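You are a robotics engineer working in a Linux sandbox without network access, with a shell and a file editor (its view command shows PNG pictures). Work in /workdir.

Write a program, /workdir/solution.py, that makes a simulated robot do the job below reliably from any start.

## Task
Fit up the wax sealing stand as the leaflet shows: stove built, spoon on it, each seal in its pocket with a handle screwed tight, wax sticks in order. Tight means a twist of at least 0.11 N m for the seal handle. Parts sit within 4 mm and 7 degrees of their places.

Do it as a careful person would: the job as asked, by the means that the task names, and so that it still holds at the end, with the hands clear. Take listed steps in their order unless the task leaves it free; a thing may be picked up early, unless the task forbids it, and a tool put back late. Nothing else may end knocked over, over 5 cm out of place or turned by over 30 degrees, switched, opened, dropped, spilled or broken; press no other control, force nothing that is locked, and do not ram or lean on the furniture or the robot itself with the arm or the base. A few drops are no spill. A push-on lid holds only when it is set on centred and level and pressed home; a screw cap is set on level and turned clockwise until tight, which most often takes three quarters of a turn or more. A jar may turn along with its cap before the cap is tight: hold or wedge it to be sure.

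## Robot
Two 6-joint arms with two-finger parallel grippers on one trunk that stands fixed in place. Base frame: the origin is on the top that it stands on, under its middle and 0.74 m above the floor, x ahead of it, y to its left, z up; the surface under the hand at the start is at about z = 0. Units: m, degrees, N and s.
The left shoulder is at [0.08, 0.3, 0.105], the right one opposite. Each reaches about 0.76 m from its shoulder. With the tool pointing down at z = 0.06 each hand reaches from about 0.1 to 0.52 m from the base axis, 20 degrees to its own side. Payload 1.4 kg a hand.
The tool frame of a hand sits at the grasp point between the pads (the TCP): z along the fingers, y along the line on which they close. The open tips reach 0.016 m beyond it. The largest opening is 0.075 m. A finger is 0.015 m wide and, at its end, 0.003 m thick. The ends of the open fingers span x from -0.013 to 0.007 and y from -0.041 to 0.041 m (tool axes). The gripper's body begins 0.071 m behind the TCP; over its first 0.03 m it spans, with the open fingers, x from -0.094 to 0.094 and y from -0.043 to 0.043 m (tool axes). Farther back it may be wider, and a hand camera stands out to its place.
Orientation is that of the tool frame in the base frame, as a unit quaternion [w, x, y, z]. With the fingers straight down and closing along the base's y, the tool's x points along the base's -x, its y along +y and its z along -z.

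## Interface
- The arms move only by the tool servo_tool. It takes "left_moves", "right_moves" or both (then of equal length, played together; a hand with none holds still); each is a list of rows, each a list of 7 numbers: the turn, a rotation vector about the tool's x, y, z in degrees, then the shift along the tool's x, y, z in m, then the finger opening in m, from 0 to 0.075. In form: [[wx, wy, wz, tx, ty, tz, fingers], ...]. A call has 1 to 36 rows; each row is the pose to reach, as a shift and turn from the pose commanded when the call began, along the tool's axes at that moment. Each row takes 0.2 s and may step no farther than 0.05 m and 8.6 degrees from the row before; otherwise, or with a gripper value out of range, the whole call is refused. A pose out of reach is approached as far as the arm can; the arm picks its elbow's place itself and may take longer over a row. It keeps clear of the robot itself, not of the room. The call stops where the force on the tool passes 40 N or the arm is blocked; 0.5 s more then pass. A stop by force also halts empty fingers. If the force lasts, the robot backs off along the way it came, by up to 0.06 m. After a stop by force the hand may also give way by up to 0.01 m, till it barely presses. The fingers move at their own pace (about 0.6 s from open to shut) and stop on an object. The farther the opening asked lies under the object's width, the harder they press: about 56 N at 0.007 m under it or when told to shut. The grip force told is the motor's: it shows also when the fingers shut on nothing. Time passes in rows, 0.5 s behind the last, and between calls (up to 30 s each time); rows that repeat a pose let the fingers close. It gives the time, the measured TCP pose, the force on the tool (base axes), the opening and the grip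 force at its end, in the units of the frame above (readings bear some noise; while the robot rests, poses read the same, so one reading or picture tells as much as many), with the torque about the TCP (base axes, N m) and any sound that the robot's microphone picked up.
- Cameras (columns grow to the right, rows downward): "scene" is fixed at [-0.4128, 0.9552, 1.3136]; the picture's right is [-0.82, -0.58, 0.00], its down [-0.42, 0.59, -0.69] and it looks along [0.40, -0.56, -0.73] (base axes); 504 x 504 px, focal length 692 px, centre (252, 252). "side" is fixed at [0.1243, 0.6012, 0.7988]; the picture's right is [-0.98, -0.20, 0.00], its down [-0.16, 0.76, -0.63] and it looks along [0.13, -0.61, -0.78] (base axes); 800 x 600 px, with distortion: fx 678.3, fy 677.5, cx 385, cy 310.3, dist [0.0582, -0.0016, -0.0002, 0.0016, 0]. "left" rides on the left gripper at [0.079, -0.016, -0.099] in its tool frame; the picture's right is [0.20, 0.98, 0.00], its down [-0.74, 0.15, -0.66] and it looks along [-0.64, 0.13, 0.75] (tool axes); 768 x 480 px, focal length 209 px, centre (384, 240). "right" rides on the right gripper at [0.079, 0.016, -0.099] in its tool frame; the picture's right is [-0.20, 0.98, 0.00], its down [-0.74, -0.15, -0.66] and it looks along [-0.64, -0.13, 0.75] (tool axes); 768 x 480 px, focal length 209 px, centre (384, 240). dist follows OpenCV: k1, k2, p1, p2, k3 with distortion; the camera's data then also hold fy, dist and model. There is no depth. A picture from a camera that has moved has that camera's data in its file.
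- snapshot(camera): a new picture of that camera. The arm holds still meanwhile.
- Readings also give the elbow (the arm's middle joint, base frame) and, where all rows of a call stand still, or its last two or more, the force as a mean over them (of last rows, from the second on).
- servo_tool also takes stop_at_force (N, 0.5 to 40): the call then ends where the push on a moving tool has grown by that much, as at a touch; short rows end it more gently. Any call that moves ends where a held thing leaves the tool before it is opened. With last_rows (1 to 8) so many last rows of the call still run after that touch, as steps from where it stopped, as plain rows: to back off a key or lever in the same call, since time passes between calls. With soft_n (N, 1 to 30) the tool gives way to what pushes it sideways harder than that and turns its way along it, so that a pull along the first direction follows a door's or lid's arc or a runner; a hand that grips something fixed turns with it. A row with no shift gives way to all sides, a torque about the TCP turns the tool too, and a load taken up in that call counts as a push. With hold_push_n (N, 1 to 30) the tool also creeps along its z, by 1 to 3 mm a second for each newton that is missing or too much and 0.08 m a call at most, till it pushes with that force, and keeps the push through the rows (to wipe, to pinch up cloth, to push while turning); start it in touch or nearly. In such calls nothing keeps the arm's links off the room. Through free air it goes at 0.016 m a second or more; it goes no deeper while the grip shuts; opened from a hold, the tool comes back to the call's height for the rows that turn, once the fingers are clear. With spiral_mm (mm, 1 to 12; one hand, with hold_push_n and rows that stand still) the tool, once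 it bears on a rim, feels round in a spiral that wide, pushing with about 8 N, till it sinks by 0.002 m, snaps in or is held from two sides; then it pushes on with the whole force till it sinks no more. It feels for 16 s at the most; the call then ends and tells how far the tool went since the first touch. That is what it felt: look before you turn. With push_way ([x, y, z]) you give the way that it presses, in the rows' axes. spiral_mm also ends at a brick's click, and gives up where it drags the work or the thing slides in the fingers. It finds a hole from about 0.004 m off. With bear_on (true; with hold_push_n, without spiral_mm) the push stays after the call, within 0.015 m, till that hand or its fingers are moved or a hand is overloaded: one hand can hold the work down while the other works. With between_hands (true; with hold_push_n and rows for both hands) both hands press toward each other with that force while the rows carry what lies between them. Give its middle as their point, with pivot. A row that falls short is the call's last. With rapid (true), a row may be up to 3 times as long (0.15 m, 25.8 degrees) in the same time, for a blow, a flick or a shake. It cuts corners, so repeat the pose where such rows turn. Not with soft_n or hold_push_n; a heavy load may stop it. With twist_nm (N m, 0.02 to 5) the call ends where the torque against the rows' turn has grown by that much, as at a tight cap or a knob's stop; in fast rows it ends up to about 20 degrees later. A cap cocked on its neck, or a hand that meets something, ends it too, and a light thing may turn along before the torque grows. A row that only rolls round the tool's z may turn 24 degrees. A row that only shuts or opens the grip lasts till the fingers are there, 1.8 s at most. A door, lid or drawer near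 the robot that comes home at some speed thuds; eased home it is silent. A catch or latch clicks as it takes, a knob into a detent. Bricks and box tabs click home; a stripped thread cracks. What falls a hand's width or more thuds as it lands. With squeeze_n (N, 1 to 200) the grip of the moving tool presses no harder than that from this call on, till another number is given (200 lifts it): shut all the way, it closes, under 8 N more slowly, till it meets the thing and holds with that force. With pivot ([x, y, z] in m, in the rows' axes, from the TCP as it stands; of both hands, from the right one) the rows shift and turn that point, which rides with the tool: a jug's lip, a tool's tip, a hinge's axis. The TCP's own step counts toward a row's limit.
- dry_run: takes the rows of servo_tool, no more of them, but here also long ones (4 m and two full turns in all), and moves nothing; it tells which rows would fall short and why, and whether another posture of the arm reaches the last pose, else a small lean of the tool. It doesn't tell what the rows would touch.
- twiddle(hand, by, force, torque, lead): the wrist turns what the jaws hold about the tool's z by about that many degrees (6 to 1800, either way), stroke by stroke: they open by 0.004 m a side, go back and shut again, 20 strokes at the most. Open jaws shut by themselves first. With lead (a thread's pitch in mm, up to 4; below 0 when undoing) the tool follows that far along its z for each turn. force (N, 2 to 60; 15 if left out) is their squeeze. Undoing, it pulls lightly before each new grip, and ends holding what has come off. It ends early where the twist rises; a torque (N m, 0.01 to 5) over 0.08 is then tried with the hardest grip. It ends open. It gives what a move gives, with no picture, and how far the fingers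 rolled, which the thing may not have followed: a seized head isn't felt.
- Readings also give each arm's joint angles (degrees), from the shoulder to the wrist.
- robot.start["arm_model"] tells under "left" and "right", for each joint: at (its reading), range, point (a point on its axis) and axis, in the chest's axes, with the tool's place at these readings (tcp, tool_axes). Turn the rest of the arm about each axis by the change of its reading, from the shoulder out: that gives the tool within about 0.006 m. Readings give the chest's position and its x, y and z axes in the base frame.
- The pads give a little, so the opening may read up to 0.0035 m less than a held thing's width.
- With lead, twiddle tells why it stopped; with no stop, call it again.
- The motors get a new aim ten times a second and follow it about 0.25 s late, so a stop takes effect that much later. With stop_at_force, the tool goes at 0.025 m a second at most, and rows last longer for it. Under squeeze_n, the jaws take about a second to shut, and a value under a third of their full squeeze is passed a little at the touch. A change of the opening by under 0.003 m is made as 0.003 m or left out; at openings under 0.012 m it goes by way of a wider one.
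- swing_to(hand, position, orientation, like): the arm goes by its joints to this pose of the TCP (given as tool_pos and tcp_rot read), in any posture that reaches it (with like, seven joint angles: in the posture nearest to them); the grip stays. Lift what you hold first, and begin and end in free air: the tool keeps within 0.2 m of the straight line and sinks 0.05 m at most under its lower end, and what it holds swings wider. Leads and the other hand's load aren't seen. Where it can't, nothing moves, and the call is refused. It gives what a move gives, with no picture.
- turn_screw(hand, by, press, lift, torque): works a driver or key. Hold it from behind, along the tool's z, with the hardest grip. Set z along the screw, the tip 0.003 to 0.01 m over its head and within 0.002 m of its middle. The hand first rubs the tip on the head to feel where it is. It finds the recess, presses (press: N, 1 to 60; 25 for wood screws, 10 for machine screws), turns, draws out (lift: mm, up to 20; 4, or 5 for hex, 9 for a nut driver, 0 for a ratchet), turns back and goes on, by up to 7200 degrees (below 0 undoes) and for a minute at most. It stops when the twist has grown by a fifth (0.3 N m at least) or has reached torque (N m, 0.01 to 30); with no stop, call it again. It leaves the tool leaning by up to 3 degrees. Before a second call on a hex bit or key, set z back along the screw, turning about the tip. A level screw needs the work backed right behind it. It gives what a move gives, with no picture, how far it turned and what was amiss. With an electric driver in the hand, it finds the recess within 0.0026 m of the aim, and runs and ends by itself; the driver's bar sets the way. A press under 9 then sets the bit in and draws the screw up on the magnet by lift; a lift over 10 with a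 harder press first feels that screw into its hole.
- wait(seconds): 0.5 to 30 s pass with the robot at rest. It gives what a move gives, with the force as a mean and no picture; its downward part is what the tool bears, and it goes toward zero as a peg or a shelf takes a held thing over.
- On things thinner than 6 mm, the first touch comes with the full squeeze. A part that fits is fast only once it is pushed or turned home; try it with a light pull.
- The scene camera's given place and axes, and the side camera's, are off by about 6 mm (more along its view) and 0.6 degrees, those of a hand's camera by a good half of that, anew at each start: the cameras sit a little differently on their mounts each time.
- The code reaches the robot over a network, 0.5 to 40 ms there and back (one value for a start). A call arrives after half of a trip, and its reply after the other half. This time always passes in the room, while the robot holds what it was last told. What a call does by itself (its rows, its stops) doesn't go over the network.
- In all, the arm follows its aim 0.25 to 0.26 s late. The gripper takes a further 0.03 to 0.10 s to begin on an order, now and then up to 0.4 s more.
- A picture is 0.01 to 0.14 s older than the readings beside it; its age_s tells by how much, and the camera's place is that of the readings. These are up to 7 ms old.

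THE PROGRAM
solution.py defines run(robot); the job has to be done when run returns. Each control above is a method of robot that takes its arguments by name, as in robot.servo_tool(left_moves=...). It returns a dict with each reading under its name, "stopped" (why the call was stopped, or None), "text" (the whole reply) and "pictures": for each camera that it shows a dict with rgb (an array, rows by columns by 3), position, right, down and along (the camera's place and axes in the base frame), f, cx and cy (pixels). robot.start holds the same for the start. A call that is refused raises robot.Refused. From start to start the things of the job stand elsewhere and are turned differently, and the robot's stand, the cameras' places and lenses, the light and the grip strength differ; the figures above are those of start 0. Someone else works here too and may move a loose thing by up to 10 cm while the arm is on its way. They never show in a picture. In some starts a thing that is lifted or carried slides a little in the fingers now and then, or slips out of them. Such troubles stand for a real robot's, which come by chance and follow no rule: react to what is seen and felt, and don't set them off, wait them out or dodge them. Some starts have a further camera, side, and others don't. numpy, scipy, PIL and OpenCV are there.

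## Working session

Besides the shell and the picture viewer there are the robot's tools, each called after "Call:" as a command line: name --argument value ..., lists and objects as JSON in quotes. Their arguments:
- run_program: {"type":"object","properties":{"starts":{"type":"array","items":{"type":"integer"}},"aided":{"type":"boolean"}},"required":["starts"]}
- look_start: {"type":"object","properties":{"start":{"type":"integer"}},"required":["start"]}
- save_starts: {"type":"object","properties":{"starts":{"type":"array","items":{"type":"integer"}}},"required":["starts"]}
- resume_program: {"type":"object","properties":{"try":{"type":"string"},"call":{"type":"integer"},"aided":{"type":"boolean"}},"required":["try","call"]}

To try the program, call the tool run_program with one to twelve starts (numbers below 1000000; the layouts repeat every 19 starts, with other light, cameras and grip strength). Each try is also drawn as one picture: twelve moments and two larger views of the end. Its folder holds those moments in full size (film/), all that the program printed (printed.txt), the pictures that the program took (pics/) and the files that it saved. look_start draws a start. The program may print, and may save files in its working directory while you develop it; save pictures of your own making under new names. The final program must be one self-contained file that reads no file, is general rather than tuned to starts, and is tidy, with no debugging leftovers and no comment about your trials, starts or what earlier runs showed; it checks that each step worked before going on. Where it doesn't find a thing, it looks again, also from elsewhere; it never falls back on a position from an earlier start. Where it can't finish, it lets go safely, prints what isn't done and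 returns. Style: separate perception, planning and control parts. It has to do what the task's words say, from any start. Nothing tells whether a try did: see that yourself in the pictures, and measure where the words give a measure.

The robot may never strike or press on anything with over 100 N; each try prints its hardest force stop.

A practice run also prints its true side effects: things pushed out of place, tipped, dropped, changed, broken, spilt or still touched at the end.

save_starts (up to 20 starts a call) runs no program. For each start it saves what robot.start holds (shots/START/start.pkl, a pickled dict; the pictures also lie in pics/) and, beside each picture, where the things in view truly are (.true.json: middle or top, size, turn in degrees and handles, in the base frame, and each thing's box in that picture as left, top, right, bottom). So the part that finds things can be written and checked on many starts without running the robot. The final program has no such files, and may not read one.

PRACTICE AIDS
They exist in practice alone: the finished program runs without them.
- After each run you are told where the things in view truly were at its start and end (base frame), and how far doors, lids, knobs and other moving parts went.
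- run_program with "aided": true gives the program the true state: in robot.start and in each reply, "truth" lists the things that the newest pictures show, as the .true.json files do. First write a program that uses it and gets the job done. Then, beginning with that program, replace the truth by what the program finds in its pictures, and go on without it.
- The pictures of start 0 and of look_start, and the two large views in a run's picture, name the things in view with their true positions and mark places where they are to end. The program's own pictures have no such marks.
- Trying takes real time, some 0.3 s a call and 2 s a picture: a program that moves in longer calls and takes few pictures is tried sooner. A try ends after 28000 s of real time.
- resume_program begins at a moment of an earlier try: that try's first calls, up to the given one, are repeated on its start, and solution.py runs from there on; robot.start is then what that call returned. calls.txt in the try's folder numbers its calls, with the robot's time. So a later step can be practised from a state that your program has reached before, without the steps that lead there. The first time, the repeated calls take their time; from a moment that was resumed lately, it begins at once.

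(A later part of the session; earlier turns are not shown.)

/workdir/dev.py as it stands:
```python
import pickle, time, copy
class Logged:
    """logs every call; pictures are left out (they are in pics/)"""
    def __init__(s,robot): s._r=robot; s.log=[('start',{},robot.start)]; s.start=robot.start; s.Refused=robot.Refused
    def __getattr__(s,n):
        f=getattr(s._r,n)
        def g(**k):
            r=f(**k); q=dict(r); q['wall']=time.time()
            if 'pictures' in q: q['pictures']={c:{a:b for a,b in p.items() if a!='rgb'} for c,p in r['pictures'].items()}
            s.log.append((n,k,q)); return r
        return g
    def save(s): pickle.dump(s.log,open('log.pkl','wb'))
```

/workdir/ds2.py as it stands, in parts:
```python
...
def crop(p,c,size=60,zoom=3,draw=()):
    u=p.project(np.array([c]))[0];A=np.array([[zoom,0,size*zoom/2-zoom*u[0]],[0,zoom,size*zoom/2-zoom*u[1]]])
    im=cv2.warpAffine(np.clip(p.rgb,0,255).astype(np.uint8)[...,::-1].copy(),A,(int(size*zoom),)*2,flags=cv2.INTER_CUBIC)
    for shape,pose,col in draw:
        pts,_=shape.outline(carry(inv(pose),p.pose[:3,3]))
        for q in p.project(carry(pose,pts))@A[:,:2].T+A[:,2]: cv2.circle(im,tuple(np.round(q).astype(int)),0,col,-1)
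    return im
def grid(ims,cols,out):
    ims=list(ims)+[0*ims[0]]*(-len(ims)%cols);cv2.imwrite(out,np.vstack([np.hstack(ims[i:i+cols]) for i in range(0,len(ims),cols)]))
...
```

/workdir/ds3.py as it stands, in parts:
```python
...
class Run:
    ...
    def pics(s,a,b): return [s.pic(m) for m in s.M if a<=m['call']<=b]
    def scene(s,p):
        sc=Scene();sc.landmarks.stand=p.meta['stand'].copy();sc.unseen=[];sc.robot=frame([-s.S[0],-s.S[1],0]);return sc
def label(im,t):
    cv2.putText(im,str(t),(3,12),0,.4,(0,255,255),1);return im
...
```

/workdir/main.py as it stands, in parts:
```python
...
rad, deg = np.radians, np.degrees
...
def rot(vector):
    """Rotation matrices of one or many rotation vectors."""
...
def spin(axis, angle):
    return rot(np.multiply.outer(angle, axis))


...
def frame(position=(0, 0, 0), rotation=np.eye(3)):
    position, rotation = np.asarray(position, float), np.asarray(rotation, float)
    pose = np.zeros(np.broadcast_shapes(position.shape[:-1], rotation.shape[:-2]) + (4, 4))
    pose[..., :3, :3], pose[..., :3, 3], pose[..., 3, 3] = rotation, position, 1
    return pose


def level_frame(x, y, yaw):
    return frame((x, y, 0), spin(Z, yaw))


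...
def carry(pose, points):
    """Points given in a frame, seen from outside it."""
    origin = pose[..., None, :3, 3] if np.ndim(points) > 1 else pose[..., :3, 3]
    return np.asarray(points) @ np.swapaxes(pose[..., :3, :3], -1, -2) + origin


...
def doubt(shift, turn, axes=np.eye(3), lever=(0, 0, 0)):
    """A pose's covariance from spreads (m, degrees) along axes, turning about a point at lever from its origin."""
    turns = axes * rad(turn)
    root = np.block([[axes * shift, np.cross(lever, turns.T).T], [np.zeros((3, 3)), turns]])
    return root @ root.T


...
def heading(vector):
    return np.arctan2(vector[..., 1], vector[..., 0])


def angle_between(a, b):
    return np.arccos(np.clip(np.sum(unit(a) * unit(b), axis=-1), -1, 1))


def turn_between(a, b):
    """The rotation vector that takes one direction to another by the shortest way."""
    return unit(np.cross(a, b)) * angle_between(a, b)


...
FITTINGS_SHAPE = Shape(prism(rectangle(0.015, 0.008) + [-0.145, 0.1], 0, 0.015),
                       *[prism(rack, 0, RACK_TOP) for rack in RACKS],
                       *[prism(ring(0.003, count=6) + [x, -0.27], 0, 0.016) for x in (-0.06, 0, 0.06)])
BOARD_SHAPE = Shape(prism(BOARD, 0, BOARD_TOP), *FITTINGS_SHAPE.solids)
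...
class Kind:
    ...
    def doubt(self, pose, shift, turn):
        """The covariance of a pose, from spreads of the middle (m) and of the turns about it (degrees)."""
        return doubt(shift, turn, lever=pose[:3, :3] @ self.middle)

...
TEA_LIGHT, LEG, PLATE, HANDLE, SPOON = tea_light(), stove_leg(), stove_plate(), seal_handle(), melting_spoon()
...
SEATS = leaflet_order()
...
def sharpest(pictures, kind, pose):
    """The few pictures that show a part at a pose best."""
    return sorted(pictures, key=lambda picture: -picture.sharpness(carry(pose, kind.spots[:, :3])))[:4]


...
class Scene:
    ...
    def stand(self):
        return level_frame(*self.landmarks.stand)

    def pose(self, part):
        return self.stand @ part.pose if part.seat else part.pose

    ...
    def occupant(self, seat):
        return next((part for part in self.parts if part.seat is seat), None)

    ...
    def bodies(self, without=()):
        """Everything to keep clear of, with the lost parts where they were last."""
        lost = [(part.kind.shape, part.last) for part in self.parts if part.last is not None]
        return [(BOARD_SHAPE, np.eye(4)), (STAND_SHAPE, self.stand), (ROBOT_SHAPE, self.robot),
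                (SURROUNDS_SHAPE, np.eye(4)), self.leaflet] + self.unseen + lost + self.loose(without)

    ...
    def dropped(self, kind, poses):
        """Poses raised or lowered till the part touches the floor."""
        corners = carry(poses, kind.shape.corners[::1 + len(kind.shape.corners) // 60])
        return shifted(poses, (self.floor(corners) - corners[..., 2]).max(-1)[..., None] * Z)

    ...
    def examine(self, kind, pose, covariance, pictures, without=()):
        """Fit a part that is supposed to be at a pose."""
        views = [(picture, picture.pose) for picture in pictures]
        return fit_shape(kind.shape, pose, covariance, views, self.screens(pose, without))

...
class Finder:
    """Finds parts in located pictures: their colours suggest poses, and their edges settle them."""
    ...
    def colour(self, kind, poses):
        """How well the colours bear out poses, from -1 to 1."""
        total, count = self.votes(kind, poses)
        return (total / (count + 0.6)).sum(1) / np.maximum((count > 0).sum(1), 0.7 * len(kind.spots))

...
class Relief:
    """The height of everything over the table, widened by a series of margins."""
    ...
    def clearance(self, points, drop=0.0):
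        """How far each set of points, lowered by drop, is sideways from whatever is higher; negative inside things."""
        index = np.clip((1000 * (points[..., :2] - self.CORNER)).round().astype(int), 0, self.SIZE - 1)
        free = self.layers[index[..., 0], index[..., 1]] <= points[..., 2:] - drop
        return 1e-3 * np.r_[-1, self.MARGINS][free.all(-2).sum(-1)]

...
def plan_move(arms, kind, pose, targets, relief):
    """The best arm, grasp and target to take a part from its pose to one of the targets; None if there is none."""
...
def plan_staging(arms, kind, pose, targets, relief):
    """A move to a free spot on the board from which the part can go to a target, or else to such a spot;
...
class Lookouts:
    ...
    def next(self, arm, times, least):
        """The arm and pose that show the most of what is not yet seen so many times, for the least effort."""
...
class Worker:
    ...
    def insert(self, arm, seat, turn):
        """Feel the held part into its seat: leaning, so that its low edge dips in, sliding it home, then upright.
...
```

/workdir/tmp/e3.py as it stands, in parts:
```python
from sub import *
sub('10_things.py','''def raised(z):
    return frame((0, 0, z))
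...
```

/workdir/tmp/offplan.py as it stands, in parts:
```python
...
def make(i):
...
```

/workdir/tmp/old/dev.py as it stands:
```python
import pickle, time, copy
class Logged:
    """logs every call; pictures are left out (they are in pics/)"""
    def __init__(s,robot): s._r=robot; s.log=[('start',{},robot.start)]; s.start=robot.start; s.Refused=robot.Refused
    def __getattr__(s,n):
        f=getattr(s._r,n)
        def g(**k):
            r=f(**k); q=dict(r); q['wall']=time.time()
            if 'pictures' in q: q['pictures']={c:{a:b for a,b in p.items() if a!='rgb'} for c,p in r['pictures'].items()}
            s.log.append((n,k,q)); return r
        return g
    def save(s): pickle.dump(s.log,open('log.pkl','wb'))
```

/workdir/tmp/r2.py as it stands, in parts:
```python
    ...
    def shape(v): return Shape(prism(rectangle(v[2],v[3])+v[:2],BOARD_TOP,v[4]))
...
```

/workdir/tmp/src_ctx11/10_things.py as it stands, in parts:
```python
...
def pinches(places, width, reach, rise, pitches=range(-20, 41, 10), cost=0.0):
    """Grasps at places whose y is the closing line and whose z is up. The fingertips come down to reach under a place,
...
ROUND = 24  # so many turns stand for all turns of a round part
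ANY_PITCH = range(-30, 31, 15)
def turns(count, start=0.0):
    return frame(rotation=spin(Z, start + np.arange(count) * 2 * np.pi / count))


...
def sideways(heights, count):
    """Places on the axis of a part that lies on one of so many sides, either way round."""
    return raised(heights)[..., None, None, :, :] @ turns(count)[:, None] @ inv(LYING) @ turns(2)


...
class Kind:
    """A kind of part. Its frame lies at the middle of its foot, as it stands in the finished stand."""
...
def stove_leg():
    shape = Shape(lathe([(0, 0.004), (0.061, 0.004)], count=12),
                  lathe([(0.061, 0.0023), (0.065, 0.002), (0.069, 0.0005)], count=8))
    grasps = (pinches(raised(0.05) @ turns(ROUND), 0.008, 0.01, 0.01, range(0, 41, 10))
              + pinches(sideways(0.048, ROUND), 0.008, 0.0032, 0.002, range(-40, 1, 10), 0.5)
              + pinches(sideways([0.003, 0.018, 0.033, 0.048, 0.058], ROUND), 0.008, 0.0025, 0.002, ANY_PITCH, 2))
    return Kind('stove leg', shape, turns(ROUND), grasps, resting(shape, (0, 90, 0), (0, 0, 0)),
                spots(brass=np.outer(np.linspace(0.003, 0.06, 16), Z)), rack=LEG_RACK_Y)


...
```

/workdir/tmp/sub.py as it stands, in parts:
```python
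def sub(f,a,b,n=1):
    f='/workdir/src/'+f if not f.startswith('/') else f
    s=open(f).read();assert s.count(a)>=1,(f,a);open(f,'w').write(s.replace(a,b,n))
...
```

View /workdir/tmp/v.png

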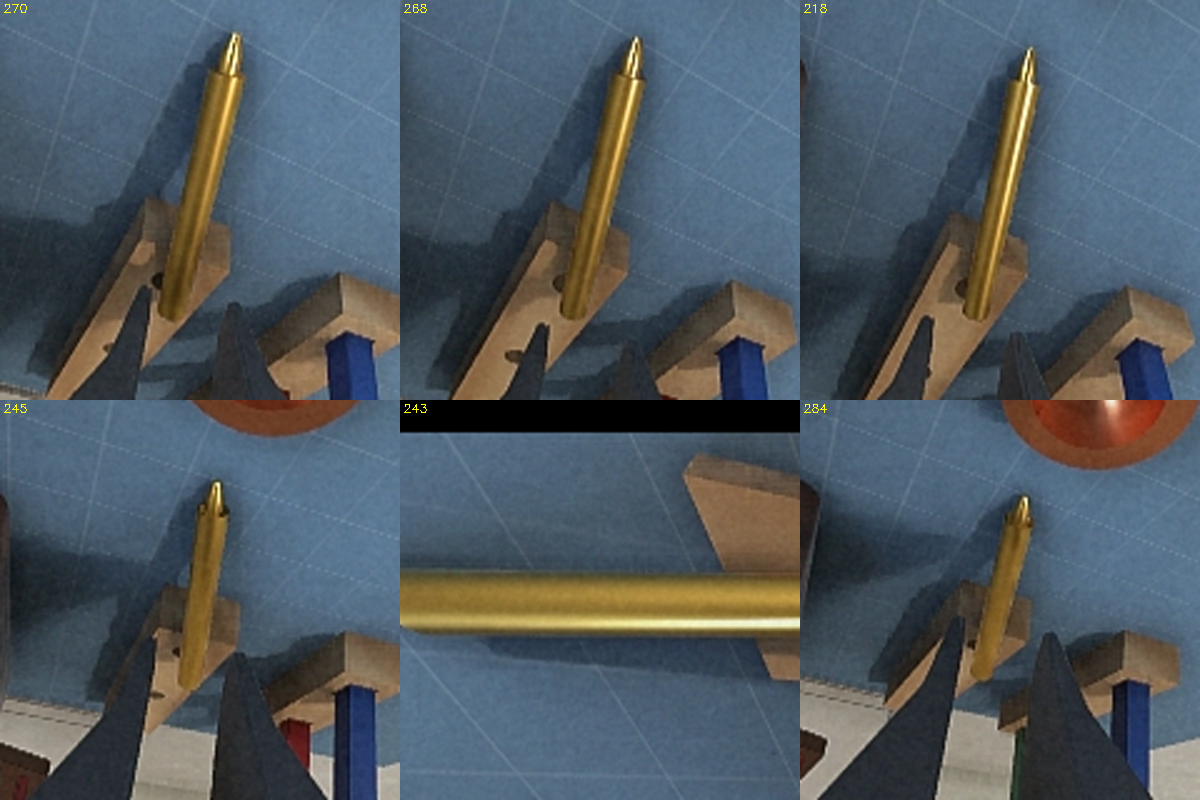

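```bash
cd /workdir && cat ds4.py; ls -t tmp/*.py | head -50 | tr '\n' ' '; cat > tmp/lean.py <<'EOF'
import sys; sys.path.insert(0,'/workdir')
from ds3 import *
import main
R=Run('026_start3003')
c=np.array([-.060,.195,.023])
for a,b in [(144,158),(144,172),(196,203),(205,216),(218,231),(233,243)]:
    P=[p for p in R.pics(a,b) if p.located]
    sc=R.scene(P[0])
    d=spin(Z,rad(198))@np.array([np.sin(rad(111)),0,np.cos(rad(111))])
    T=frame(c-d*.0345,rot(turn_between(Z,d)))
    S=sharpest(P,LEG,T)
    f=sc.examine(LEG,T,LEG.doubt(T,[.003,.003,.002],[8]*3),S)
    print(a,b,len(P),len(S),carry(f.pose,LEG.middle)*1e3,f.pose[:3,2].round(2).tolist(),f.count,'%.2f'%f.support,Finder(sc,P).colour(LEG,f.pose[None]))
EOF
./py tmp/lean.py; grep -n "def sharpest" -A16 src/*.py
```

```text
"""seated parts by truth"""
from ds3 import *
import main
SEATS=[(s.kind,s) for s in main.SEATS]
def tname(k): return 'sealing wax stick' if 'stick' in k.name else k.name
def states(R):
    """per picture: for each seat 1 seated, 0 empty, -1 unclear; z offset"""
    out={};last=[(0,0)]*len(SEATS)
    for m in R.M:
        T=[dict(t,centre=np.array(t['centre'])-R.S) for t in R.L[m['call']][2].get('truth',[])];row=[]
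        stand=level_frame(*m['stand'])
        for i,(k,s) in enumerate(SEATS):
            c=carry(stand@s.pose,(k.shape.corners.min(0)+k.shape.corners.max(0))/2 if k is PLATE else k.middle)
            ts=[t for t in T if t['name']==tname(k) and np.linalg.norm(t['centre']-c)<(.04 if k not in (LEG,) and 'stick' not in k.name else .025)]
            held=m['load'] and m['load'][0]==k.name and np.linalg.norm(carry(m['tool']@m['load'][1],k.middle)-c)<.04
            if held: st=(-1,0)
            elif ts:
                t=ts[0];d=t['centre']-c
                ok=np.linalg.norm(d[:2])<(.016 if k is PLATE else .0035) and -.002-s.thread<d[2]<.002 and (t['tilt']<3 or k is SPOON)
                st=(1,min(0,max(d[2],-s.thread))) if ok else (-1,0)
            else: st=(0,0) if last[i][0]==0 else (-1,0)
            if ts or held: last[i]=st if st[0]==1 else (-1,0)
            row.append(st)
        out[m['call']]=row
    return out
def seated_scene(R,p,row):
    sc=R.scene(p);used={}
    for i,((k,s),(st,dz)) in enumerate(zip(SEATS,row)):
        if st==1:
            q=next(q for q in sc.parts if q.kind is k and q.pose is None);q.pose,q.seat=shifted(s.pose,dz*Z),s;used[i]=q
    return sc,used
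RUNS18=['018_start%d'%i for i in (1,2,3,4)]
tmp/lean.py tmp/stress.py tmp/main_025.py tmp/e.py tmp/final_024.py tmp/leaf.py tmp/ends.py tmp/drops.py tmp/snd.py tmp/slips.py tmp/rp.py tmp/main_024.py tmp/tail.py tmp/rp_hand.py tmp/d10.py tmp/d9.py tmp/d8.py tmp/anchor.py tmp/d7.py tmp/rp_locate.py tmp/d6.py tmp/d5.py tmp/d4.py tmp/d3.py tmp/d2.py tmp/d1.py tmp/stress_solution.py tmp/e4.py tmp/e3.py tmp/rnddrop.py tmp/e2.py tmp/ls1.py tmp/sideview.py tmp/e1.py tmp/seatchk2.py tmp/seatchk.py tmp/sp1.py tmp/release.py tmp/dev_solution.py tmp/strk2.py tmp/strk.py tmp/h10.py tmp/margin.py tmp/mkscene.py tmp/offplan.py tmp/h12.py tmp/s10.py tmp/s9.py tmp/s8.py tmp/s7.py 144 158 6 4 [-59.8 194.9  21.9] [-0.91, -0.23, -0.35] 285 0.46 [0.6]
144 172 13 4 [-60.4 194.8  21.5] [-0.91, -0.24, -0.34] 272 0.43 [0.6]
196 203 4 4 [-60.5 194.7  22.3] [-0.9, -0.24, -0.36] 211 0.40 [0.4]
205 216 6 4 [-60.1 193.9  22.6] [-0.91, -0.2, -0.37] 265 0.47 [0.4]
218 231 6 4 [-60.1 194.9  21.8] [-0.86, -0.28, -0.43] 241 0.34 [0.5]
233 243 5 4 [-59.9 195.4  23. ] [-0.9, -0.25, -0.36] 66 0.28 [0.6]
src/20_picture.py:117:def sharpest(pictures, kind, pose):
src/20_picture.py-118-    """The few pictures that show a part at a pose best."""
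src/20_picture.py-119-    return sorted(pictures, key=lambda picture: -picture.sharpness(carry(pose, kind.spots[:, :3])))[:4]
src/20_picture.py-120-
src/20_picture.py-121-
src/20_picture.py-122-def normals_of(tangents):
src/20_picture.py-123-    return np.c_[tangents[:, 1], -tangents[:, 0]]
src/20_picture.py-124-
src/20_picture.py-125-
src/20_picture.py-126-def profiles(image, pixels, tangents, across, along=(-0.8, 0.0, 0.8)):
src/20_picture.py-127-    """The image's values across edges, averaged along them: edge x place x channel."""
src/20_picture.py-128-    along = np.broadcast_to(along, (len(pixels), np.shape(along)[-1]))
src/20_picture.py-129-    places = (pixels[:, None, None] + tangents[:, None, None] * along[:, :, None, None]
src/20_picture.py-130-              + normals_of(tangents)[:, None, None] * across[:, None]).astype(np.float32)
src/20_picture.py-131-    values = cv2.remap(image, places.reshape(len(pixels), -1, 2), None, cv2.INTER_LINEAR, None, cv2.BORDER_REPLICATE)
src/20_picture.py-132-    return values.reshape(places.shape[:3] + (-1,)).mean(1)
src/20_picture.py-133-
```

```bash
cd /workdir && cat >> tmp/lean.py <<'EOF'
    if a==144 and b==158 or a==205 or a==218:
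        ims=globals().get('ims',[])+[label(crop(p,c,110,3,[(LEG.shape,f.pose,(0,0,255)),(FITTINGS_SHAPE,np.eye(4),(0,255,0))]),'%d %s'%(p.call,p.meta['counts'])) for p in S]
grid(ims,4,'/workdir/tmp/v.png')
EOF
./py tmp/lean.py >/dev/null
```

```text
(no output)
```

View /workdir/tmp/v.png

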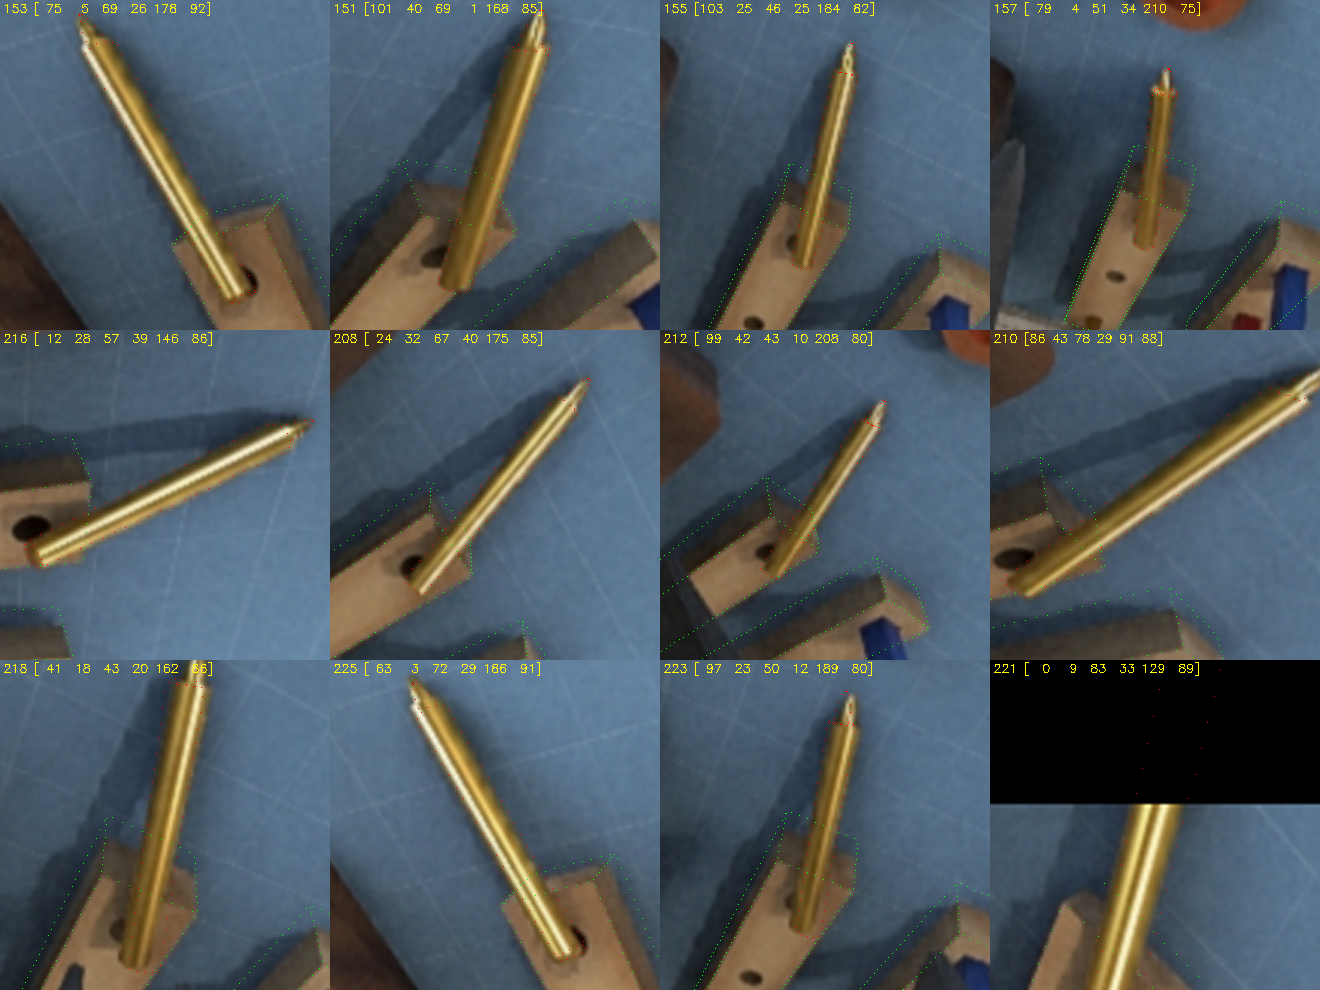

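```bash
cd /workdir && sed -n 1,175p src/20_picture.py; cat src/05_solid.py
```

```text
# ====================================================================================================== perception

class Picture:
    """A hand camera's picture, with the camera's pose in the cell and in the tool."""

    def __init__(self, data, mount, opening):
        self.rgb = cv2.GaussianBlur(data['rgb'].astype(np.float32), (0, 0), 0.6)
        self.focal, self.centre = data['f'], np.array([data['cx'], data['cy']]) - 0.5
        self.size = np.array(self.rgb.shape[1::-1])
        self.mount, self.opening, self.pose = mount, opening, None
        self.brightness = np.log(self.rgb[..., 0] + self.rgb[..., 1] + 16)
        self.hand = np.zeros(self.rgb.shape[:2], np.uint8)
        for side, hull in itertools.product((-1, 1), FINGER_HULLS):
            self.fill(self.hand, self.project(on_finger(hull, side, opening), mount))
        self.fill(self.hand, self.project(BODY_HULL, mount))
        self.free = cv2.erode(1 - self.hand, np.ones((9, 9)))
        self.blueness = (self.rgb[..., 2] - self.rgb[..., 0]) / (self.rgb.mean(2) + 10)
        self.blueness -= np.median(self.blueness[self.hand > 0])  # the hand is grey, so it shows the colour cast
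        self.blue = self.blueness > 0.17

    @staticmethod
    def fill(mask, pixels):
        corners = np.clip(pixels * 16, -1e6, 1e6).round().astype(np.int32)
        cv2.fillConvexPoly(mask, cv2.convexHull(corners), 1, shift=4)

    def project(self, points, pose=None):
        pose = self.pose if pose is None else pose
        local = (points - pose[..., None, :3, 3]) @ pose[..., :3, :3]
        return self.focal * local[..., :2] / np.maximum(local[..., 2:], 1e-3) + self.centre

    def silhouette(self, bodies, pose=None):
        """The mask of the pixels that shapes at poses cover."""
        pose = self.pose if pose is None else pose
        mask = np.zeros_like(self.hand)
        for shape, place in bodies:
            for solid in shape.solids:
                corners = carry(place, solid.rings.reshape(-1, 3))
                if ((corners - pose[:3, 3]) @ pose[:3, 2]).max() > 0.01:
                    self.fill(mask, self.project(corners, pose))
        return mask

    def leave_out(self, hulls):
        """Take no notice of the pixels that some convex things cover."""
        mask = np.zeros_like(self.hand)
        for hull in hulls:
            self.fill(mask, self.project(hull))
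        self.free &= cv2.erode(1 - mask, np.ones((5, 5)))

    def patch(self, corners):
        """The mask of the pixels that a flat convex outline covers."""
        points, mask = along_edges(corners, 0.002)[0], np.zeros_like(self.hand)
        points = points[(points - self.pose[:3, 3]) @ self.pose[:3, 2] > 0.005]
        if len(points):
            self.fill(mask, self.project(points))
        return mask > 0

    @cached_property
    def tints(self):
        """Each pixel's colour class, and whether an edge runs there."""
        logs = np.log(self.rgb + 6)
        features = logs - logs[..., 1:2] * np.float32([1, 0, 1])
        board = self.patch(at_height(BOARD, BOARD_TOP)) & self.blue & (self.free > 0)
        features -= np.median(features[board] if board.any() else features[self.free > 0], 0)
        costs = [np.square((features - np.float32(mean)) / np.float32(spread)).sum(2)
                 + np.float32(2 * np.log(spread).sum()) for mean, spread in COLOURS.values()]
        tints = np.argmin(costs, 0)
        edges = cv2.morphologyEx(self.brightness, cv2.MORPH_GRADIENT, np.ones((3, 3))) > 0.12
        return np.where(edges & (tints == TINT['white']), TINT['rim'], tints).astype(np.uint8), edges

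    def sharpness(self, points):
        """How well the picture shows some points: most of them, near, and from above."""
        rays = points - self.pose[:3, 3]
        shown = self.within(self.free, self.project(points)) & ~STAND_SHAPE.solids[0].crosses(points, self.pose[:3, 3])
        steepness = np.sqrt(np.clip(-unit(rays)[:, 2], 0, 1)).mean()
        return shown.mean() ** 2 * steepness / np.linalg.norm(rays, axis=1).mean()

    def rays(self, pixels):
        return np.c_[(pixels - self.centre) / self.focal, np.ones(len(pixels))]

    def on_level(self, pixels, z):
        """Where the rays through pixels meet a level plane."""
        rays = self.rays(pixels) @ self.pose[:3, :3].T
        return self.pose[:3, 3] + rays * (z - self.pose[2, 3]) / np.minimum(rays[:, 2:], -1e-3)

    def within(self, mask, pixels):
        index = pixels.round().astype(int)
        inside = ((index > 4) & (index < self.size - 5)).all(1)
        inside[inside] = mask[index[inside, 1], index[inside, 0]] > 0
        return inside

    def shows(self, points, distance, poses=None):
        """Which points the camera sees from well above and within a distance, here or at each of other poses."""
        poses = self.pose if poses is None else poses
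        eyes = np.broadcast_to(poses[..., None, :3, 3], poses.shape[:-2] + points.shape)
        rays, pixels = points - eyes, self.project(points, poses)
        shown = (np.linalg.norm(rays, axis=-1) < distance) & (unit(rays)[..., 2] < -0.68)
        shown[shown] = self.within(cv2.erode(self.free, np.ones((31, 31)), borderValue=0), pixels[shown])
        if shown.any():
            shown[shown] = ~STAND_SHAPE.solids[0].crosses((eyes + rays)[shown], eyes[shown])
        return shown

    def edge_frames(self, points, directions, pose):
        """Pixels of edge points, the edges' directions in the picture, and pixels per metre along them."""
        pixels = self.project(points, pose)
        tangents = (self.project(points + 1e-4 * directions, pose) - pixels) / 1e-4
        return pixels, unit(tangents), np.linalg.norm(tangents, axis=1)

    def misfit(self, pose, points, seen, normals):
        """Pixel distances of points from their seen edges, and how a nudge of the camera changes them."""
        offsets = points - pose[:3, 3]
        local = offsets @ pose[:3, :3]
        plane = local[:, :2] / local[:, 2:]
        slope = np.c_[normals, -np.sum(normals * plane, 1)] * (self.focal / local[:, 2:]) @ pose[:3, :3].T
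        return np.sum((self.focal * plane + self.centre - seen) * normals, 1), -np.c_[slope, np.cross(offsets, slope)]


def sharpest(pictures, kind, pose):
    """The few pictures that show a part at a pose best."""
    return sorted(pictures, key=lambda picture: -picture.sharpness(carry(pose, kind.spots[:, :3])))[:4]


def normals_of(tangents):
    return np.c_[tangents[:, 1], -tangents[:, 0]]


def profiles(image, pixels, tangents, across, along=(-0.8, 0.0, 0.8)):
    """The image's values across edges, averaged along them: edge x place x channel."""
    along = np.broadcast_to(along, (len(pixels), np.shape(along)[-1]))
    places = (pixels[:, None, None] + tangents[:, None, None] * along[:, :, None, None]
              + normals_of(tangents)[:, None, None] * across[:, None]).astype(np.float32)
    values = cv2.remap(image, places.reshape(len(pixels), -1, 2), None, cv2.INTER_LINEAR, None, cv2.BORDER_REPLICATE)
    return values.reshape(places.shape[:3] + (-1,)).mean(1)


def peaks(places, strengths):
    """Place and height of each row's peak; the height is 0 where the row only rises toward an end."""
    k = np.clip(strengths.argmax(1), 1, strengths.shape[1] - 2)
    before, top, after = (strengths[np.arange(len(k)), k + i] for i in (-1, 0, 1))
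    fraction = np.clip(0.5 * (before - after) / np.minimum(before - 2 * top + after, -1e-9), -1, 1)
    return places[k] + fraction * (places[1] - places[0]), np.where(top >= np.maximum(before, after), top, 0)


def find_steps(image, pixels, tangents, reach, relative=True):
    """The strongest colour step across each predicted edge: its pixel and its strength."""
    across = np.arange(-reach - 1, reach + 1.01, 0.5)
    values = profiles(image, pixels, tangents, across)
    steps = np.linalg.norm(values[:, 2:] - values[:, :-2], axis=2)
    offsets, strengths = peaks(across[1:-1], steps / (values.mean((1, 2))[:, None] + 15) if relative else steps)
    return pixels + normals_of(tangents) * offsets[:, None], strengths


def find_lines(image, pixels, tangents, reach, lengths):
    """The brightest thin line across each predicted one: its pixel and its strength."""
    across = np.arange(-reach - 2.5, reach + 2.51, 0.5)
    values = profiles(image, pixels, tangents, across, np.outer(lengths, np.linspace(-0.5, 0.5, 11)))[..., 0]
    left, right = values[:, 4:-4] - values[:, :-8], values[:, 4:-4] - values[:, 8:]
    offsets, strengths = peaks(across[4:-4], 0.5 * np.minimum(left, right) + 0.25 * (left + right))
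    return pixels + normals_of(tangents) * offsets[:, None], strengths


def robust_weights(errors, reach):
    scale = max(reach, 0.4)
    return 1 / (1 + (errors / scale) ** 2) ** (2 if scale < 1 else 1) / max(scale, 0.6) ** 2


def fit_mount(pictures, mount):
    """Where the camera truly sits in the tool, from the outlines of the open fingers."""
    outlines = [along_edges(on_finger(FINGER_OUTLINE, side, pictures[0].opening)[::side], 0.003, False, 0.0005)
                for side in (-1, 1)]
    points, directions = (np.vstack(column) for column in zip(*outlines))
    mean = np.mean([picture.rgb for picture in pictures], 0)
    picture = pictures[0]

    def contrast(pose):
        pixels, tangents, _ = picture.edge_frames(points, directions, pose)
class Solid:
    """A stack of rings with equal corner counts, bottom to top; each pair of rings spans a convex piece."""

    def __init__(self, rings, marks=()):
        """Marks are further outlines on the top (+1) or bottom (-1) face, as (corners, face)."""
        self.rings = np.array(rings, float)
        low, high = self.rings[:-1], self.rings[1:]
        sides = unit(np.cross(np.roll(high, -1, 1) - low, high - np.roll(low, -1, 1)))
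        top = unit(np.cross(high[-1], np.roll(high[-1], -1, 0)).sum(0))
        normals = np.concatenate([sides, np.broadcast_to([top, -top], (len(sides), 2, 3))], 1)
        anchors = np.concatenate([low, high[:, :1], low[:, :1]], 1)
        self.planes = np.concatenate([normals, np.sum(normals * anchors, -1, keepdims=True)], -1)
        faces = np.concatenate([np.broadcast_to(-top, sides[:1].shape), sides, np.broadcast_to(top, sides[:1].shape)])
        edges = [(self.rings, np.roll(self.rings, -1, 1), faces[:-1], faces[1:]),
                 (low, high, np.roll(sides, 1, 1), sides)]
        edges += [(corners, np.roll(corners, -1, 0), np.tile(face * top, (len(corners), 1)), 0 * corners)
                  for corners, face in marks]
        self.edges = np.concatenate([np.stack(group, -2).reshape(-1, 4, 3) for group in edges])

    def crosses(self, points, eye):
        """Whether the lines from points to an eye pass through this solid."""
        heights = points @ self.planes[..., :3].reshape(-1, 3).T - self.planes[..., 3].ravel() + 3e-4
        rates = (eye - points) @ self.planes[..., :3].reshape(-1, 3).T
        shares = (-heights / np.where(rates == 0, 1e-12, rates)).reshape(len(points), *self.planes.shape[:2])
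        leaving = rates.reshape(shares.shape) >= 0
        first, last = np.where(leaving, 0, shares).max(-1), np.where(leaving, shares, 1).min(-1)
        return (np.maximum(first, 0) < np.minimum(last, 1)).any(-1)

    def distance(self, points):
        """How far points are from this solid, at least; negative inside."""
        heights = points @ self.planes[..., :3].reshape(-1, 3).T - self.planes[..., 3].ravel()
        return heights.reshape(len(points), *self.planes.shape[:2]).max(-1).min(-1)


def prism(corners, bottom, top, marks=()):
    return Solid([at_height(corners, bottom), at_height(corners, top)], marks)


def lathe(profile, marks=(), count=20, pose=np.eye(4)):
    """A solid of revolution from pairs of height and radius."""
    return Solid([carry(pose, at_height(ring(radius, count=count), z)) for z, radius in profile], marks)


class Shape:
    """Solids that move as one, with points sampled on their edges."""

    def __init__(self, *solids):
        self.solids = solids
        self.corners = np.vstack([solid.rings.reshape(-1, 3) for solid in solids])
        starts, ends, left, right = np.concatenate([solid.edges for solid in solids]).swapaxes(0, 1)
        lengths = np.linalg.norm(ends - starts, axis=1)
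        counts = np.ceil(lengths / 0.003).astype(int)
        edge = np.repeat(np.arange(len(counts)), counts)
        shares = np.concatenate([(np.arange(count) + 0.5) / count for count in counts])
        self.points = starts[edge] + (ends - starts)[edge] * shares[:, None]
        self.directions, self.left, self.right = unit(ends - starts)[edge], left[edge], right[edge]
        self.sharp = np.sum(self.left * self.right, 1) < 0.65

    def crosses(self, points, eye):
        return np.any([solid.crosses(points, eye) for solid in self.solids], 0)

    def distance(self, points):
        return np.min([solid.distance(points) for solid in self.solids], 0)

    def outline(self, eye):
        """The edge points that show from an eye, and the edges' directions."""
        sights = eye - self.points
        left, right = np.sum(self.left * sights, 1) > 0, np.sum(self.right * sights, 1) > 0
        shown = (left != right) | (left & right & self.sharp)
        shown &= np.abs(np.sum(unit(sights) * self.directions, 1)) < 0.93
        shown[shown] = ~self.crosses(self.points[shown], eye)
        return self.points[shown], self.directions[shown]
```

```bash
cd /workdir && cat tmp/rnddrop.py tmp/mkscene.py; cat tmp/sub.py
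```

```text
from xp import *
import offplan,collections,time
main.log=lambda *a:0
rng=np.random.default_rng(int(sys.argv[2]));name=sys.argv[1];N=int(sys.argv[3])
def settle(sc,K,P,COM):
    for s in (8,4,2,1,.5):
        for _ in range(3):
            v=rng.normal(size=(60,3))*rad([s,s,0]);v[0]=0;c=carry(P,COM)
            Q=frame(c,rot(v))@frame(-c)@P;C=carry(Q,K.shape.corners)
            Q=shifted(Q,(sc.floor(C)-C[...,2]).max(-1)[:,None]*Z);P=Q[carry(Q,COM)[:,2].argmin()]
    return P
res=collections.Counter();bad=[]
for n in range(N):
    t0=time.time()
    i=rng.choice([0,1,3,6,10,12]);job=offplan.make(i);sc=job.scene;S=-sc.robot[:2,3]
    seat=rng.choice([s for s in SEATS if s.kind.name.endswith(name)]);K=seat.kind
    for s in SEATS[:SEATS.index(seat)]:
        q=next((p for p in sc.parts if p.kind is s.kind and not p.seat),None)
        if q: q.pose,q.seat=s.pose,s
    part=next((p for p in sc.parts if p.kind is K and p.pose is not None and not p.seat),None)
    if not part: continue
    a,b=part.pose[:2,3],seat.pose[:2,3]
    rl=Relief([b for b in sc.bodies([part]) if b[0] not in (BOARD_SHAPE,STAND_SHAPE)]+[(FITTINGS_SHAPE,np.eye(4)),(Shape(*STAND_SHAPE.solids[1:]),np.eye(4))])
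    while True:
        xy=a+(b-a)*rng.uniform(0,.8)+rng.normal(size=2)*.025
        P=level_frame(*xy,rng.uniform(0,7))@K.rests[-1 if name=='seal' else 0];P=settle(sc,K,sc.dropped(K,P),K.spots[:,:3].mean(0))
        C=carry(P,K.shape.points)
        if rl.clearance(C*[1,1,0]+.001*Z)>=.001 and K.lean(P)<rad(15) and (C[:,2]>sc.floor(C)-.001).all(): break
    part.pose=P;tg,rl=sc.stand@seat.pose@K.symmetry,Relief(sc.bodies([part]));r=''
    for stagings in range(3):
        d=plan_move(job.worker.arms,K,part.pose,tg,rl);dc=d.cost if d else np.inf
        s=plan_staging(job.worker.arms,K,part.pose,tg,rl) if dc>6 and stagings<2 else None
        if not s or s.cost+2>=dc: break
        r+='S%s%.1f(t%.0f) '%(s.arm.side[0],s.cost,deg(angle_between(s.target[:3,2],Z)));part.pose=s.target
    r+='D%s%.1f(%.0f)'%(d.arm.side[0],d.cost,deg(angle_between((d.target@d.grasp)[:3,2],-Z))) if d else 'FAIL'
    res['FAIL' if not d else stagings]+=1
    if not d: bad.append((i,P))
    print(K.name,i,'cell',(carry(P,K.middle)*1e3).round(),'axis %.0f'%deg(heading(P[:3,2])),r,'%.0fs'%(time.time()-t0),flush=True)
print(name,dict(res));pickle.dump(bad,open(f'/workdir/tmp/bad_{name}.pkl','wb'))
from ds3 import *
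import offplan
def scene_of(run,n=None):
    R=Run(run);f=f'/workdir/tmp/scene_{run}.pkl'
    try: poses=pickle.load(open(f,'rb'))
    except Exception:
        first=next(i for i,l in enumerate(R.L) if 'squeeze_n' in l[1])
        M=[m for m in R.M if m['call']<first and m['opening']>.07 and m['located']][1:]
        P=[R.pic(m) for m in M];sc=R.scene(P[-1]);lg=main.log;main.log=lambda *a:0
        Finder(sc,P).find(sc.parts);main.log=lg;poses=[(p.pose,p.doubt) for p in sc.parts];pickle.dump(poses,open(f,'wb'))
    class r: start=R.L[0][2]
    job=Job(r);sc=job.scene
    for p,(a,b) in zip(sc.parts,poses): p.pose,p.doubt=a,b
    for a in job.worker.arms: a.calibration.state[:2]=a.kinematics.base-R.S[:2];a.joints=a.kinematics.parked
    sc.robot=frame([-R.S[0],-R.S[1],0]);sc.leaflet=leaflet_shape(.435),frame([0,.002,0]);sc.unseen=[]
    return R,job
def sub(f,a,b,n=1):
    f='/workdir/src/'+f if not f.startswith('/') else f
    s=open(f).read();assert s.count(a)>=1,(f,a);open(f,'w').write(s.replace(a,b,n))
def between(f,a,b,new):
    f='/workdir/src/'+f;s=open(f).read();i=s.index(a);j=s.index(b,i) if b else len(s);open(f,'w').write(s[:i]+new+s[j:])
```

```bash
cd /workdir && cp -r src tmp/src_ctx12 && cat > tmp/gutter.py <<'EOF'
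from xp import *
import offplan,collections,time
main.log=lambda *a:0
rng=np.random.default_rng(int(sys.argv[2]));name=sys.argv[1];N=int(sys.argv[3])
res=collections.Counter()
for n in range(N):
    t0=time.time()
    i=rng.choice([0,1,3,6,10,12]);job=offplan.make(i);sc=job.scene
    seat=rng.choice([s for s in SEATS if s.kind.name.endswith(name)]);K=seat.kind
    for s in SEATS[:SEATS.index(seat)]:
        q=next((p for p in sc.parts if p.kind is s.kind and not p.seat),None)
        if q: q.pose,q.seat=s.pose,s
    part=next((p for p in sc.parts if p.kind is K and p.pose is not None and not p.seat),None)
    if not part: continue
    rl=Relief([b for b in sc.bodies([part]) if b[0] not in (BOARD_SHAPE,)]+[(FITTINGS_SHAPE,np.eye(4))])
    wall,sg=[(.14,1),(.187,-1),(.213,1),(.252,-1)][rng.integers(4)]
    while True:
        xy=[rng.uniform(-.06,.07),wall+sg*(.004+abs(rng.normal())*.006)]
        P=sc.dropped(K,level_frame(*xy,rng.normal()*.12+np.pi*rng.integers(2))@K.rests[0])
        C=carry(P,K.shape.points)
        if rl.clearance(C*[1,1,0]+.001*Z)>=0 and P[2,3]<.02: break
    part.pose=P;tg,rl=sc.stand@seat.pose@K.symmetry,Relief(sc.bodies([part]));r=''
    for stagings in range(3):
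        d=plan_move(job.worker.arms,K,part.pose,tg,rl);dc=d.cost if d else np.inf
        s=plan_staging(job.worker.arms,K,part.pose,tg,rl) if dc>6 and stagings<2 else None
        if not s or s.cost+2>=dc: break
        r+='S%s%.1f(w%.0f t%.0f) '%(s.arm.side[0],s.cost,s.width*1e3,deg(angle_between(s.target[:3,2],Z)));part.pose=s.target
    r+='D%s%.1f(%.0f)'%(d.arm.side[0],d.cost,deg(angle_between((d.target@d.grasp)[:3,2],-Z))) if d else 'FAIL'
    res['FAIL' if not d else stagings]+=1
    print(K.name,i,'cell',(carry(P,K.middle)*1e3).round(),'axis %.0f'%deg(heading(P[:3,2])),r,'%.0fs'%(time.time()-t0),flush=True)
print(name,dict(res))
EOF
(timeout 500 ./py tmp/gutter.py leg 1 24 > tmp/g1.txt &  timeout 500 ./py tmp/gutter.py stick 1 24 > tmp/g2.txt; wait); cat tmp/g1.txt tmp/g2.txt
```

```text
stove leg 3 cell [-41. 240.  13.] axis -174 Sl4.0(w8 t90) Dl3.0(60) 1s
stove leg 12 cell [ -7. 181.  13.] axis -178 FAIL 7s
stove leg 12 cell [ 10. 245.  13.] axis -179 FAIL 8s
stove leg 1 cell [-45. 176.  13.] axis 177 Sl3.8(w8 t90) Dl2.8(60) 1s
stove leg 3 cell [-55. 245.  13.] axis 169 Sl3.9(w8 t90) Dl3.0(60) 1s
stove leg 3 cell [ 51. 179.  13.] axis 180 Sl5.4(w8 t90) Dl3.5(50) 1s
stove leg 3 cell [ 47. 222.  13.] axis -178 FAIL 6s
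stove leg 1 cell [-35. 243.  13.] axis 173 FAIL 6s
stove leg 12 cell [  1. 246.  13.] axis -180 FAIL 7s
stove leg 6 cell [ 45. 227.  13.] axis -178 FAIL 6s
stove leg 0 cell [ -5. 178.  13.] axis -178 FAIL 8s
stove leg 3 cell [-52. 179.  13.] axis 176 Dr4.2(60) 0s
stove leg 0 cell [ 30. 243.  13.] axis 2 FAIL 8s
stove leg 6 cell [ -5. 231.  13.] axis -1 Sr6.2(w8 t90) Dr3.5(50) 1s
stove leg 10 cell [ 25. 148.  13.] axis -174 FAIL 5s
stove leg 1 cell [ 69. 155.  13.] axis -1 Sl5.1(w8 t90) Dl3.0(60) 1s
stove leg 0 cell [ 39. 178.  13.] axis 0 FAIL 8s
stove leg 3 cell [ 26. 177.  13.] axis 5 FAIL 5s
stove leg 12 cell [-34. 221.  13.] axis -6 Sl4.1(w8 t90) Dr2.6(50) 1s
stove leg 10 cell [ 66. 246.  13.] axis -178 FAIL 5s
stove leg 10 cell [ 59. 223.  13.] axis -180 FAIL 7s
stove leg 6 cell [ 42. 147.  13.] axis 178 FAIL 6s
stove leg 6 cell [ 65. 149.  13.] axis 176 FAIL 7s
stove leg 12 cell [ 35. 149.  13.] axis 177 FAIL 8s
leg {1: 7, 'FAIL': 16, 0: 1}
green wax stick 3 cell [-41. 240.  14.] axis -174 Sl2.7(w11 t90) Dl3.0(50) 1s
green wax stick 12 cell [-21. 179.  14.] axis -180 Dr6.0(75) 0s
green wax stick 3 cell [ 41. 236.  14.] axis -176 Sl4.3(w11 t90) Dl3.0(50) 0s
red wax stick 3 cell [ 51. 221.  14.] axis -0 FAIL 1s
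green wax stick 12 cell [ -5. 231.  14.] axis 179 Dr5.9(60) 0s
red wax stick 3 cell [ 45. 224.  14.] axis -177 FAIL 1s
red wax stick 12 cell [-46. 240.  14.] axis 4 Sl2.9(w11 t90) Dr3.0(50) 0s
blue wax stick 1 cell [ 39. 178.  14.] axis 178 FAIL 1s
blue wax stick 12 cell [ 65. 178.  14.] axis 176 Sr4.0(w11 t90) Dr2.8(50) 0s
blue wax stick 12 cell [ 35. 149.  14.] axis 177 FAIL 1s
red wax stick 1 cell [ -9. 235.  14.] axis 180 FAIL 1s
green wax stick 10 cell [-58. 227.  14.] axis -174 Dr5.8(60) 0s
red wax stick 10 cell [ -2. 225.  14.] axis -177 FAIL 1s
red wax stick 3 cell [ 19. 243.  14.] axis 1 FAIL 1s
blue wax stick 3 cell [-57. 241.  14.] axis -173 Sl3.2(w11 t90) Dr3.0(50) 0s
blue wax stick 3 cell [-31. 151.  14.] axis -179 FAIL 1s
green wax stick 10 cell [ 52. 229.  14.] axis -7 Sl5.0(w11 t90) Dl3.0(50) 0s
green wax stick 1 cell [-56. 245.  14.] axis -1 Sl6.1(w11 t90) Dl2.9(60) 1s
green wax stick 6 cell [ -1. 148.  14.] axis -178 FAIL 2s
blue wax stick 1 cell [ 50. 180.  14.] axis -178 Sl3.4(w11 t90) Dl2.9(50) 1s
red wax stick 0 cell [-48. 224.  14.] axis 1 Sl2.8(w11 t90) Dl3.0(60) 1s
red wax stick 6 cell [-47. 237.  14.] axis -4 Sl3.3(w11 t90) Dl3.1(60) 1s
green wax stick 0 cell [ -6. 178.  14.] axis 1 FAIL 2s
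red wax stick 0 cell [-45. 221.  14.] axis 6 Sl2.8(w11 t90) Dl3.0(60) 1s
stick {1: 11, 0: 3, 'FAIL': 10}
```

```bash
cd /workdir && cat > tmp/e.py <<'EOF'
from sub import *
sub('10_things.py',"""0.008, 0.0025, 0.002, ANY_PITCH, 2))
    return Kind('stove leg'""","""0.008, 0.0025, 0.002, ANY_PITCH, 2)
              + pinches(sideways(0.0345, ROUND) @ turns(1, rad(90)), 0.069, 0.0025, 0.002, ANY_PITCH, 3))
    return Kind('stove leg'""")
sub('/workdir/tmp/gutter.py',"""    part.pose=P;tg,rl=sc.stand@seat.pose@K.symmetry,Relief(sc.bodies([part]));r=''
""","""    for s in SEATS if len(sys.argv)>4 else ():
        q=next((p for p in sc.parts if p.kind is s.kind and not p.seat and p is not part),None)
        if q and s is not seat and not sc.occupant(s) and all(map(sc.occupant,s.covers)): q.pose,q.seat=s.pose,s
    part.pose=P;tg,rl=sc.stand@seat.pose@K.symmetry,Relief(sc.bodies([part]));r=''
""")
EOF
cd tmp && ../py e.py && cd .. && ./build.sh && (timeout 500 ./py tmp/gutter.py leg 1 24 x > tmp/g1.txt &  timeout 500 ./py tmp/gutter.py stick 1 24 x > tmp/g2.txt; wait); cat tmp/g1.txt; grep FAIL tmp/g2.txt
```

```text
stove leg 3 cell [-41. 240.  13.] axis -174 Sl4.4(w8 t0) Dl1.1(30) 6s
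stove leg 12 cell [ -7. 181.  13.] axis -178 FAIL 6s
stove leg 12 cell [ 10. 245.  13.] axis -179 Sl5.4(w69 t90) Dl4.3(50) 1s
stove leg 1 cell [-45. 176.  13.] axis 177 Sl4.0(w8 t90) Dl4.3(50) 1s
stove leg 3 cell [-55. 245.  13.] axis 169 Sl4.3(w8 t0) Dl1.1(30) 6s
stove leg 3 cell [ 51. 179.  13.] axis 180 Sl5.4(w8 t90) Dl3.4(50) 1s
stove leg 3 cell [ 47. 222.  13.] axis -178 Sl5.6(w69 t90) Dl4.1(50) 1s
stove leg 1 cell [-35. 243.  13.] axis 173 Sl5.5(w8 t0) Dl0.8(30) 5s
stove leg 12 cell [  1. 246.  13.] axis -180 Sl5.4(w69 t90) Dl4.3(50) 1s
stove leg 6 cell [ 45. 227.  13.] axis -178 Sl5.1(w69 t90) Dl3.3(50) 1s
stove leg 0 cell [ -5. 178.  13.] axis -178 FAIL 8s
stove leg 3 cell [-52. 179.  13.] axis 176 Sl4.0(w8 t90) Dl4.2(50) 1s
stove leg 0 cell [ 30. 243.  13.] axis 2 Sl5.1(w69 t90) Dl5.3(50) 1s
stove leg 6 cell [ -5. 231.  13.] axis -1 Sl3.8(w8 t90) Dl3.3(50) 1s
stove leg 10 cell [ 25. 148.  13.] axis -174 FAIL 4s
stove leg 1 cell [ 69. 155.  13.] axis -1 FAIL 5s
stove leg 0 cell [ 39. 178.  13.] axis 0 Sl5.1(w69 t90) Dl4.0(50) 1s
stove leg 3 cell [ 26. 177.  13.] axis 5 Sl6.3(w69 t90) Dl3.3(50) 1s
stove leg 12 cell [-34. 221.  13.] axis -6 Sl4.1(w8 t90) Dl4.3(50) 1s
stove leg 10 cell [ 66. 246.  13.] axis -178 Sl4.1(w8 t90) Dl3.5(50) 1s
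stove leg 10 cell [ 59. 223.  13.] axis -180 Sl4.1(w8 t90) Dl4.3(50) 1s
stove leg 6 cell [ 42. 147.  13.] axis 178 Sl5.8(w69 t90) Dl3.2(50) 1s
stove leg 6 cell [ 65. 149.  13.] axis 176 Sl5.5(w69 t90) Dl4.0(50) 1s
stove leg 12 cell [ 35. 149.  13.] axis 177 Sl6.7(w69 t90) Dl4.1(50) 1s
leg {1: 20, 'FAIL': 4}
blue wax stick 1 cell [ 39. 178.  14.] axis 178 FAIL 1s
blue wax stick 12 cell [ 35. 149.  14.] axis 177 FAIL 2s
red wax stick 10 cell [ -2. 225.  14.] axis -177 FAIL 1s
red wax stick 3 cell [ 19. 243.  14.] axis 1 FAIL 1s
blue wax stick 3 cell [-31. 151.  14.] axis -179 FAIL 2s
green wax stick 6 cell [ -1. 148.  14.] axis -178 FAIL 2s
green wax stick 0 cell [ -6. 178.  14.] axis 1 FAIL 2s
stick {1: 13, 0: 4, 'FAIL': 7}
```

```bash
cd /workdir && cat runs/024_*/my.txt runs/026_*/my.txt | grep "^    track" | awk '{k=$2" "$3; if($3=="wax")k="stick"; if ($(NF-1)>=20) print k"\t"$NF}' > tmp/tr.txt; ./py - <<'EOF'
import numpy as np,collections
D=collections.defaultdict(list)
for l in open('/workdir/tmp/tr.txt'):
    k,v=l.split('\t');D[k].append(float(v))
for k,v in D.items():
    v=np.array(v);print(k,len(v),np.histogram(v,[0,.2,.26,.32,.38,.44,.5,.6,.7,1])[0])
EOF
grep -h TROUBLE runs/024_*/my.txt | cut -d' ' -f2-9 | sort | uniq -c | sort -rn | head -20
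```

```text
tea light 128 [ 4  0  0  2  8 13 42 29 30]
stove leg 374 [  3   5   3   4   5  27 107 179  41]
stove plate 122 [  0   0   0   0   0   0   4  12 106]
square seal 149 [  1   0   0   0   0   0   4  25 119]
hexagon seal 115 [ 1  0  0  0  0  0 11 60 43]
seal handle 461 [ 11   2   6   0   6  27 171 188  50]
oval seal 113 [ 1  0  0  0  0  0  0 29 83]
melting spoon 152 [ 0  0  0  0  0  0 19 59 74]
stick 456 [  0   0   1   4  10  26  93 189 133]
      8 the seal handle is not where it was
      3 the tea light is not where it was
      3 stopped in row 8 (right hand): the held
      3 stopped in row 6 (right hand): the held
      1 the oval seal is not where it was
      1 the hexagon seal is not where it was
      1 stopped in row 25 (right hand): the held
```

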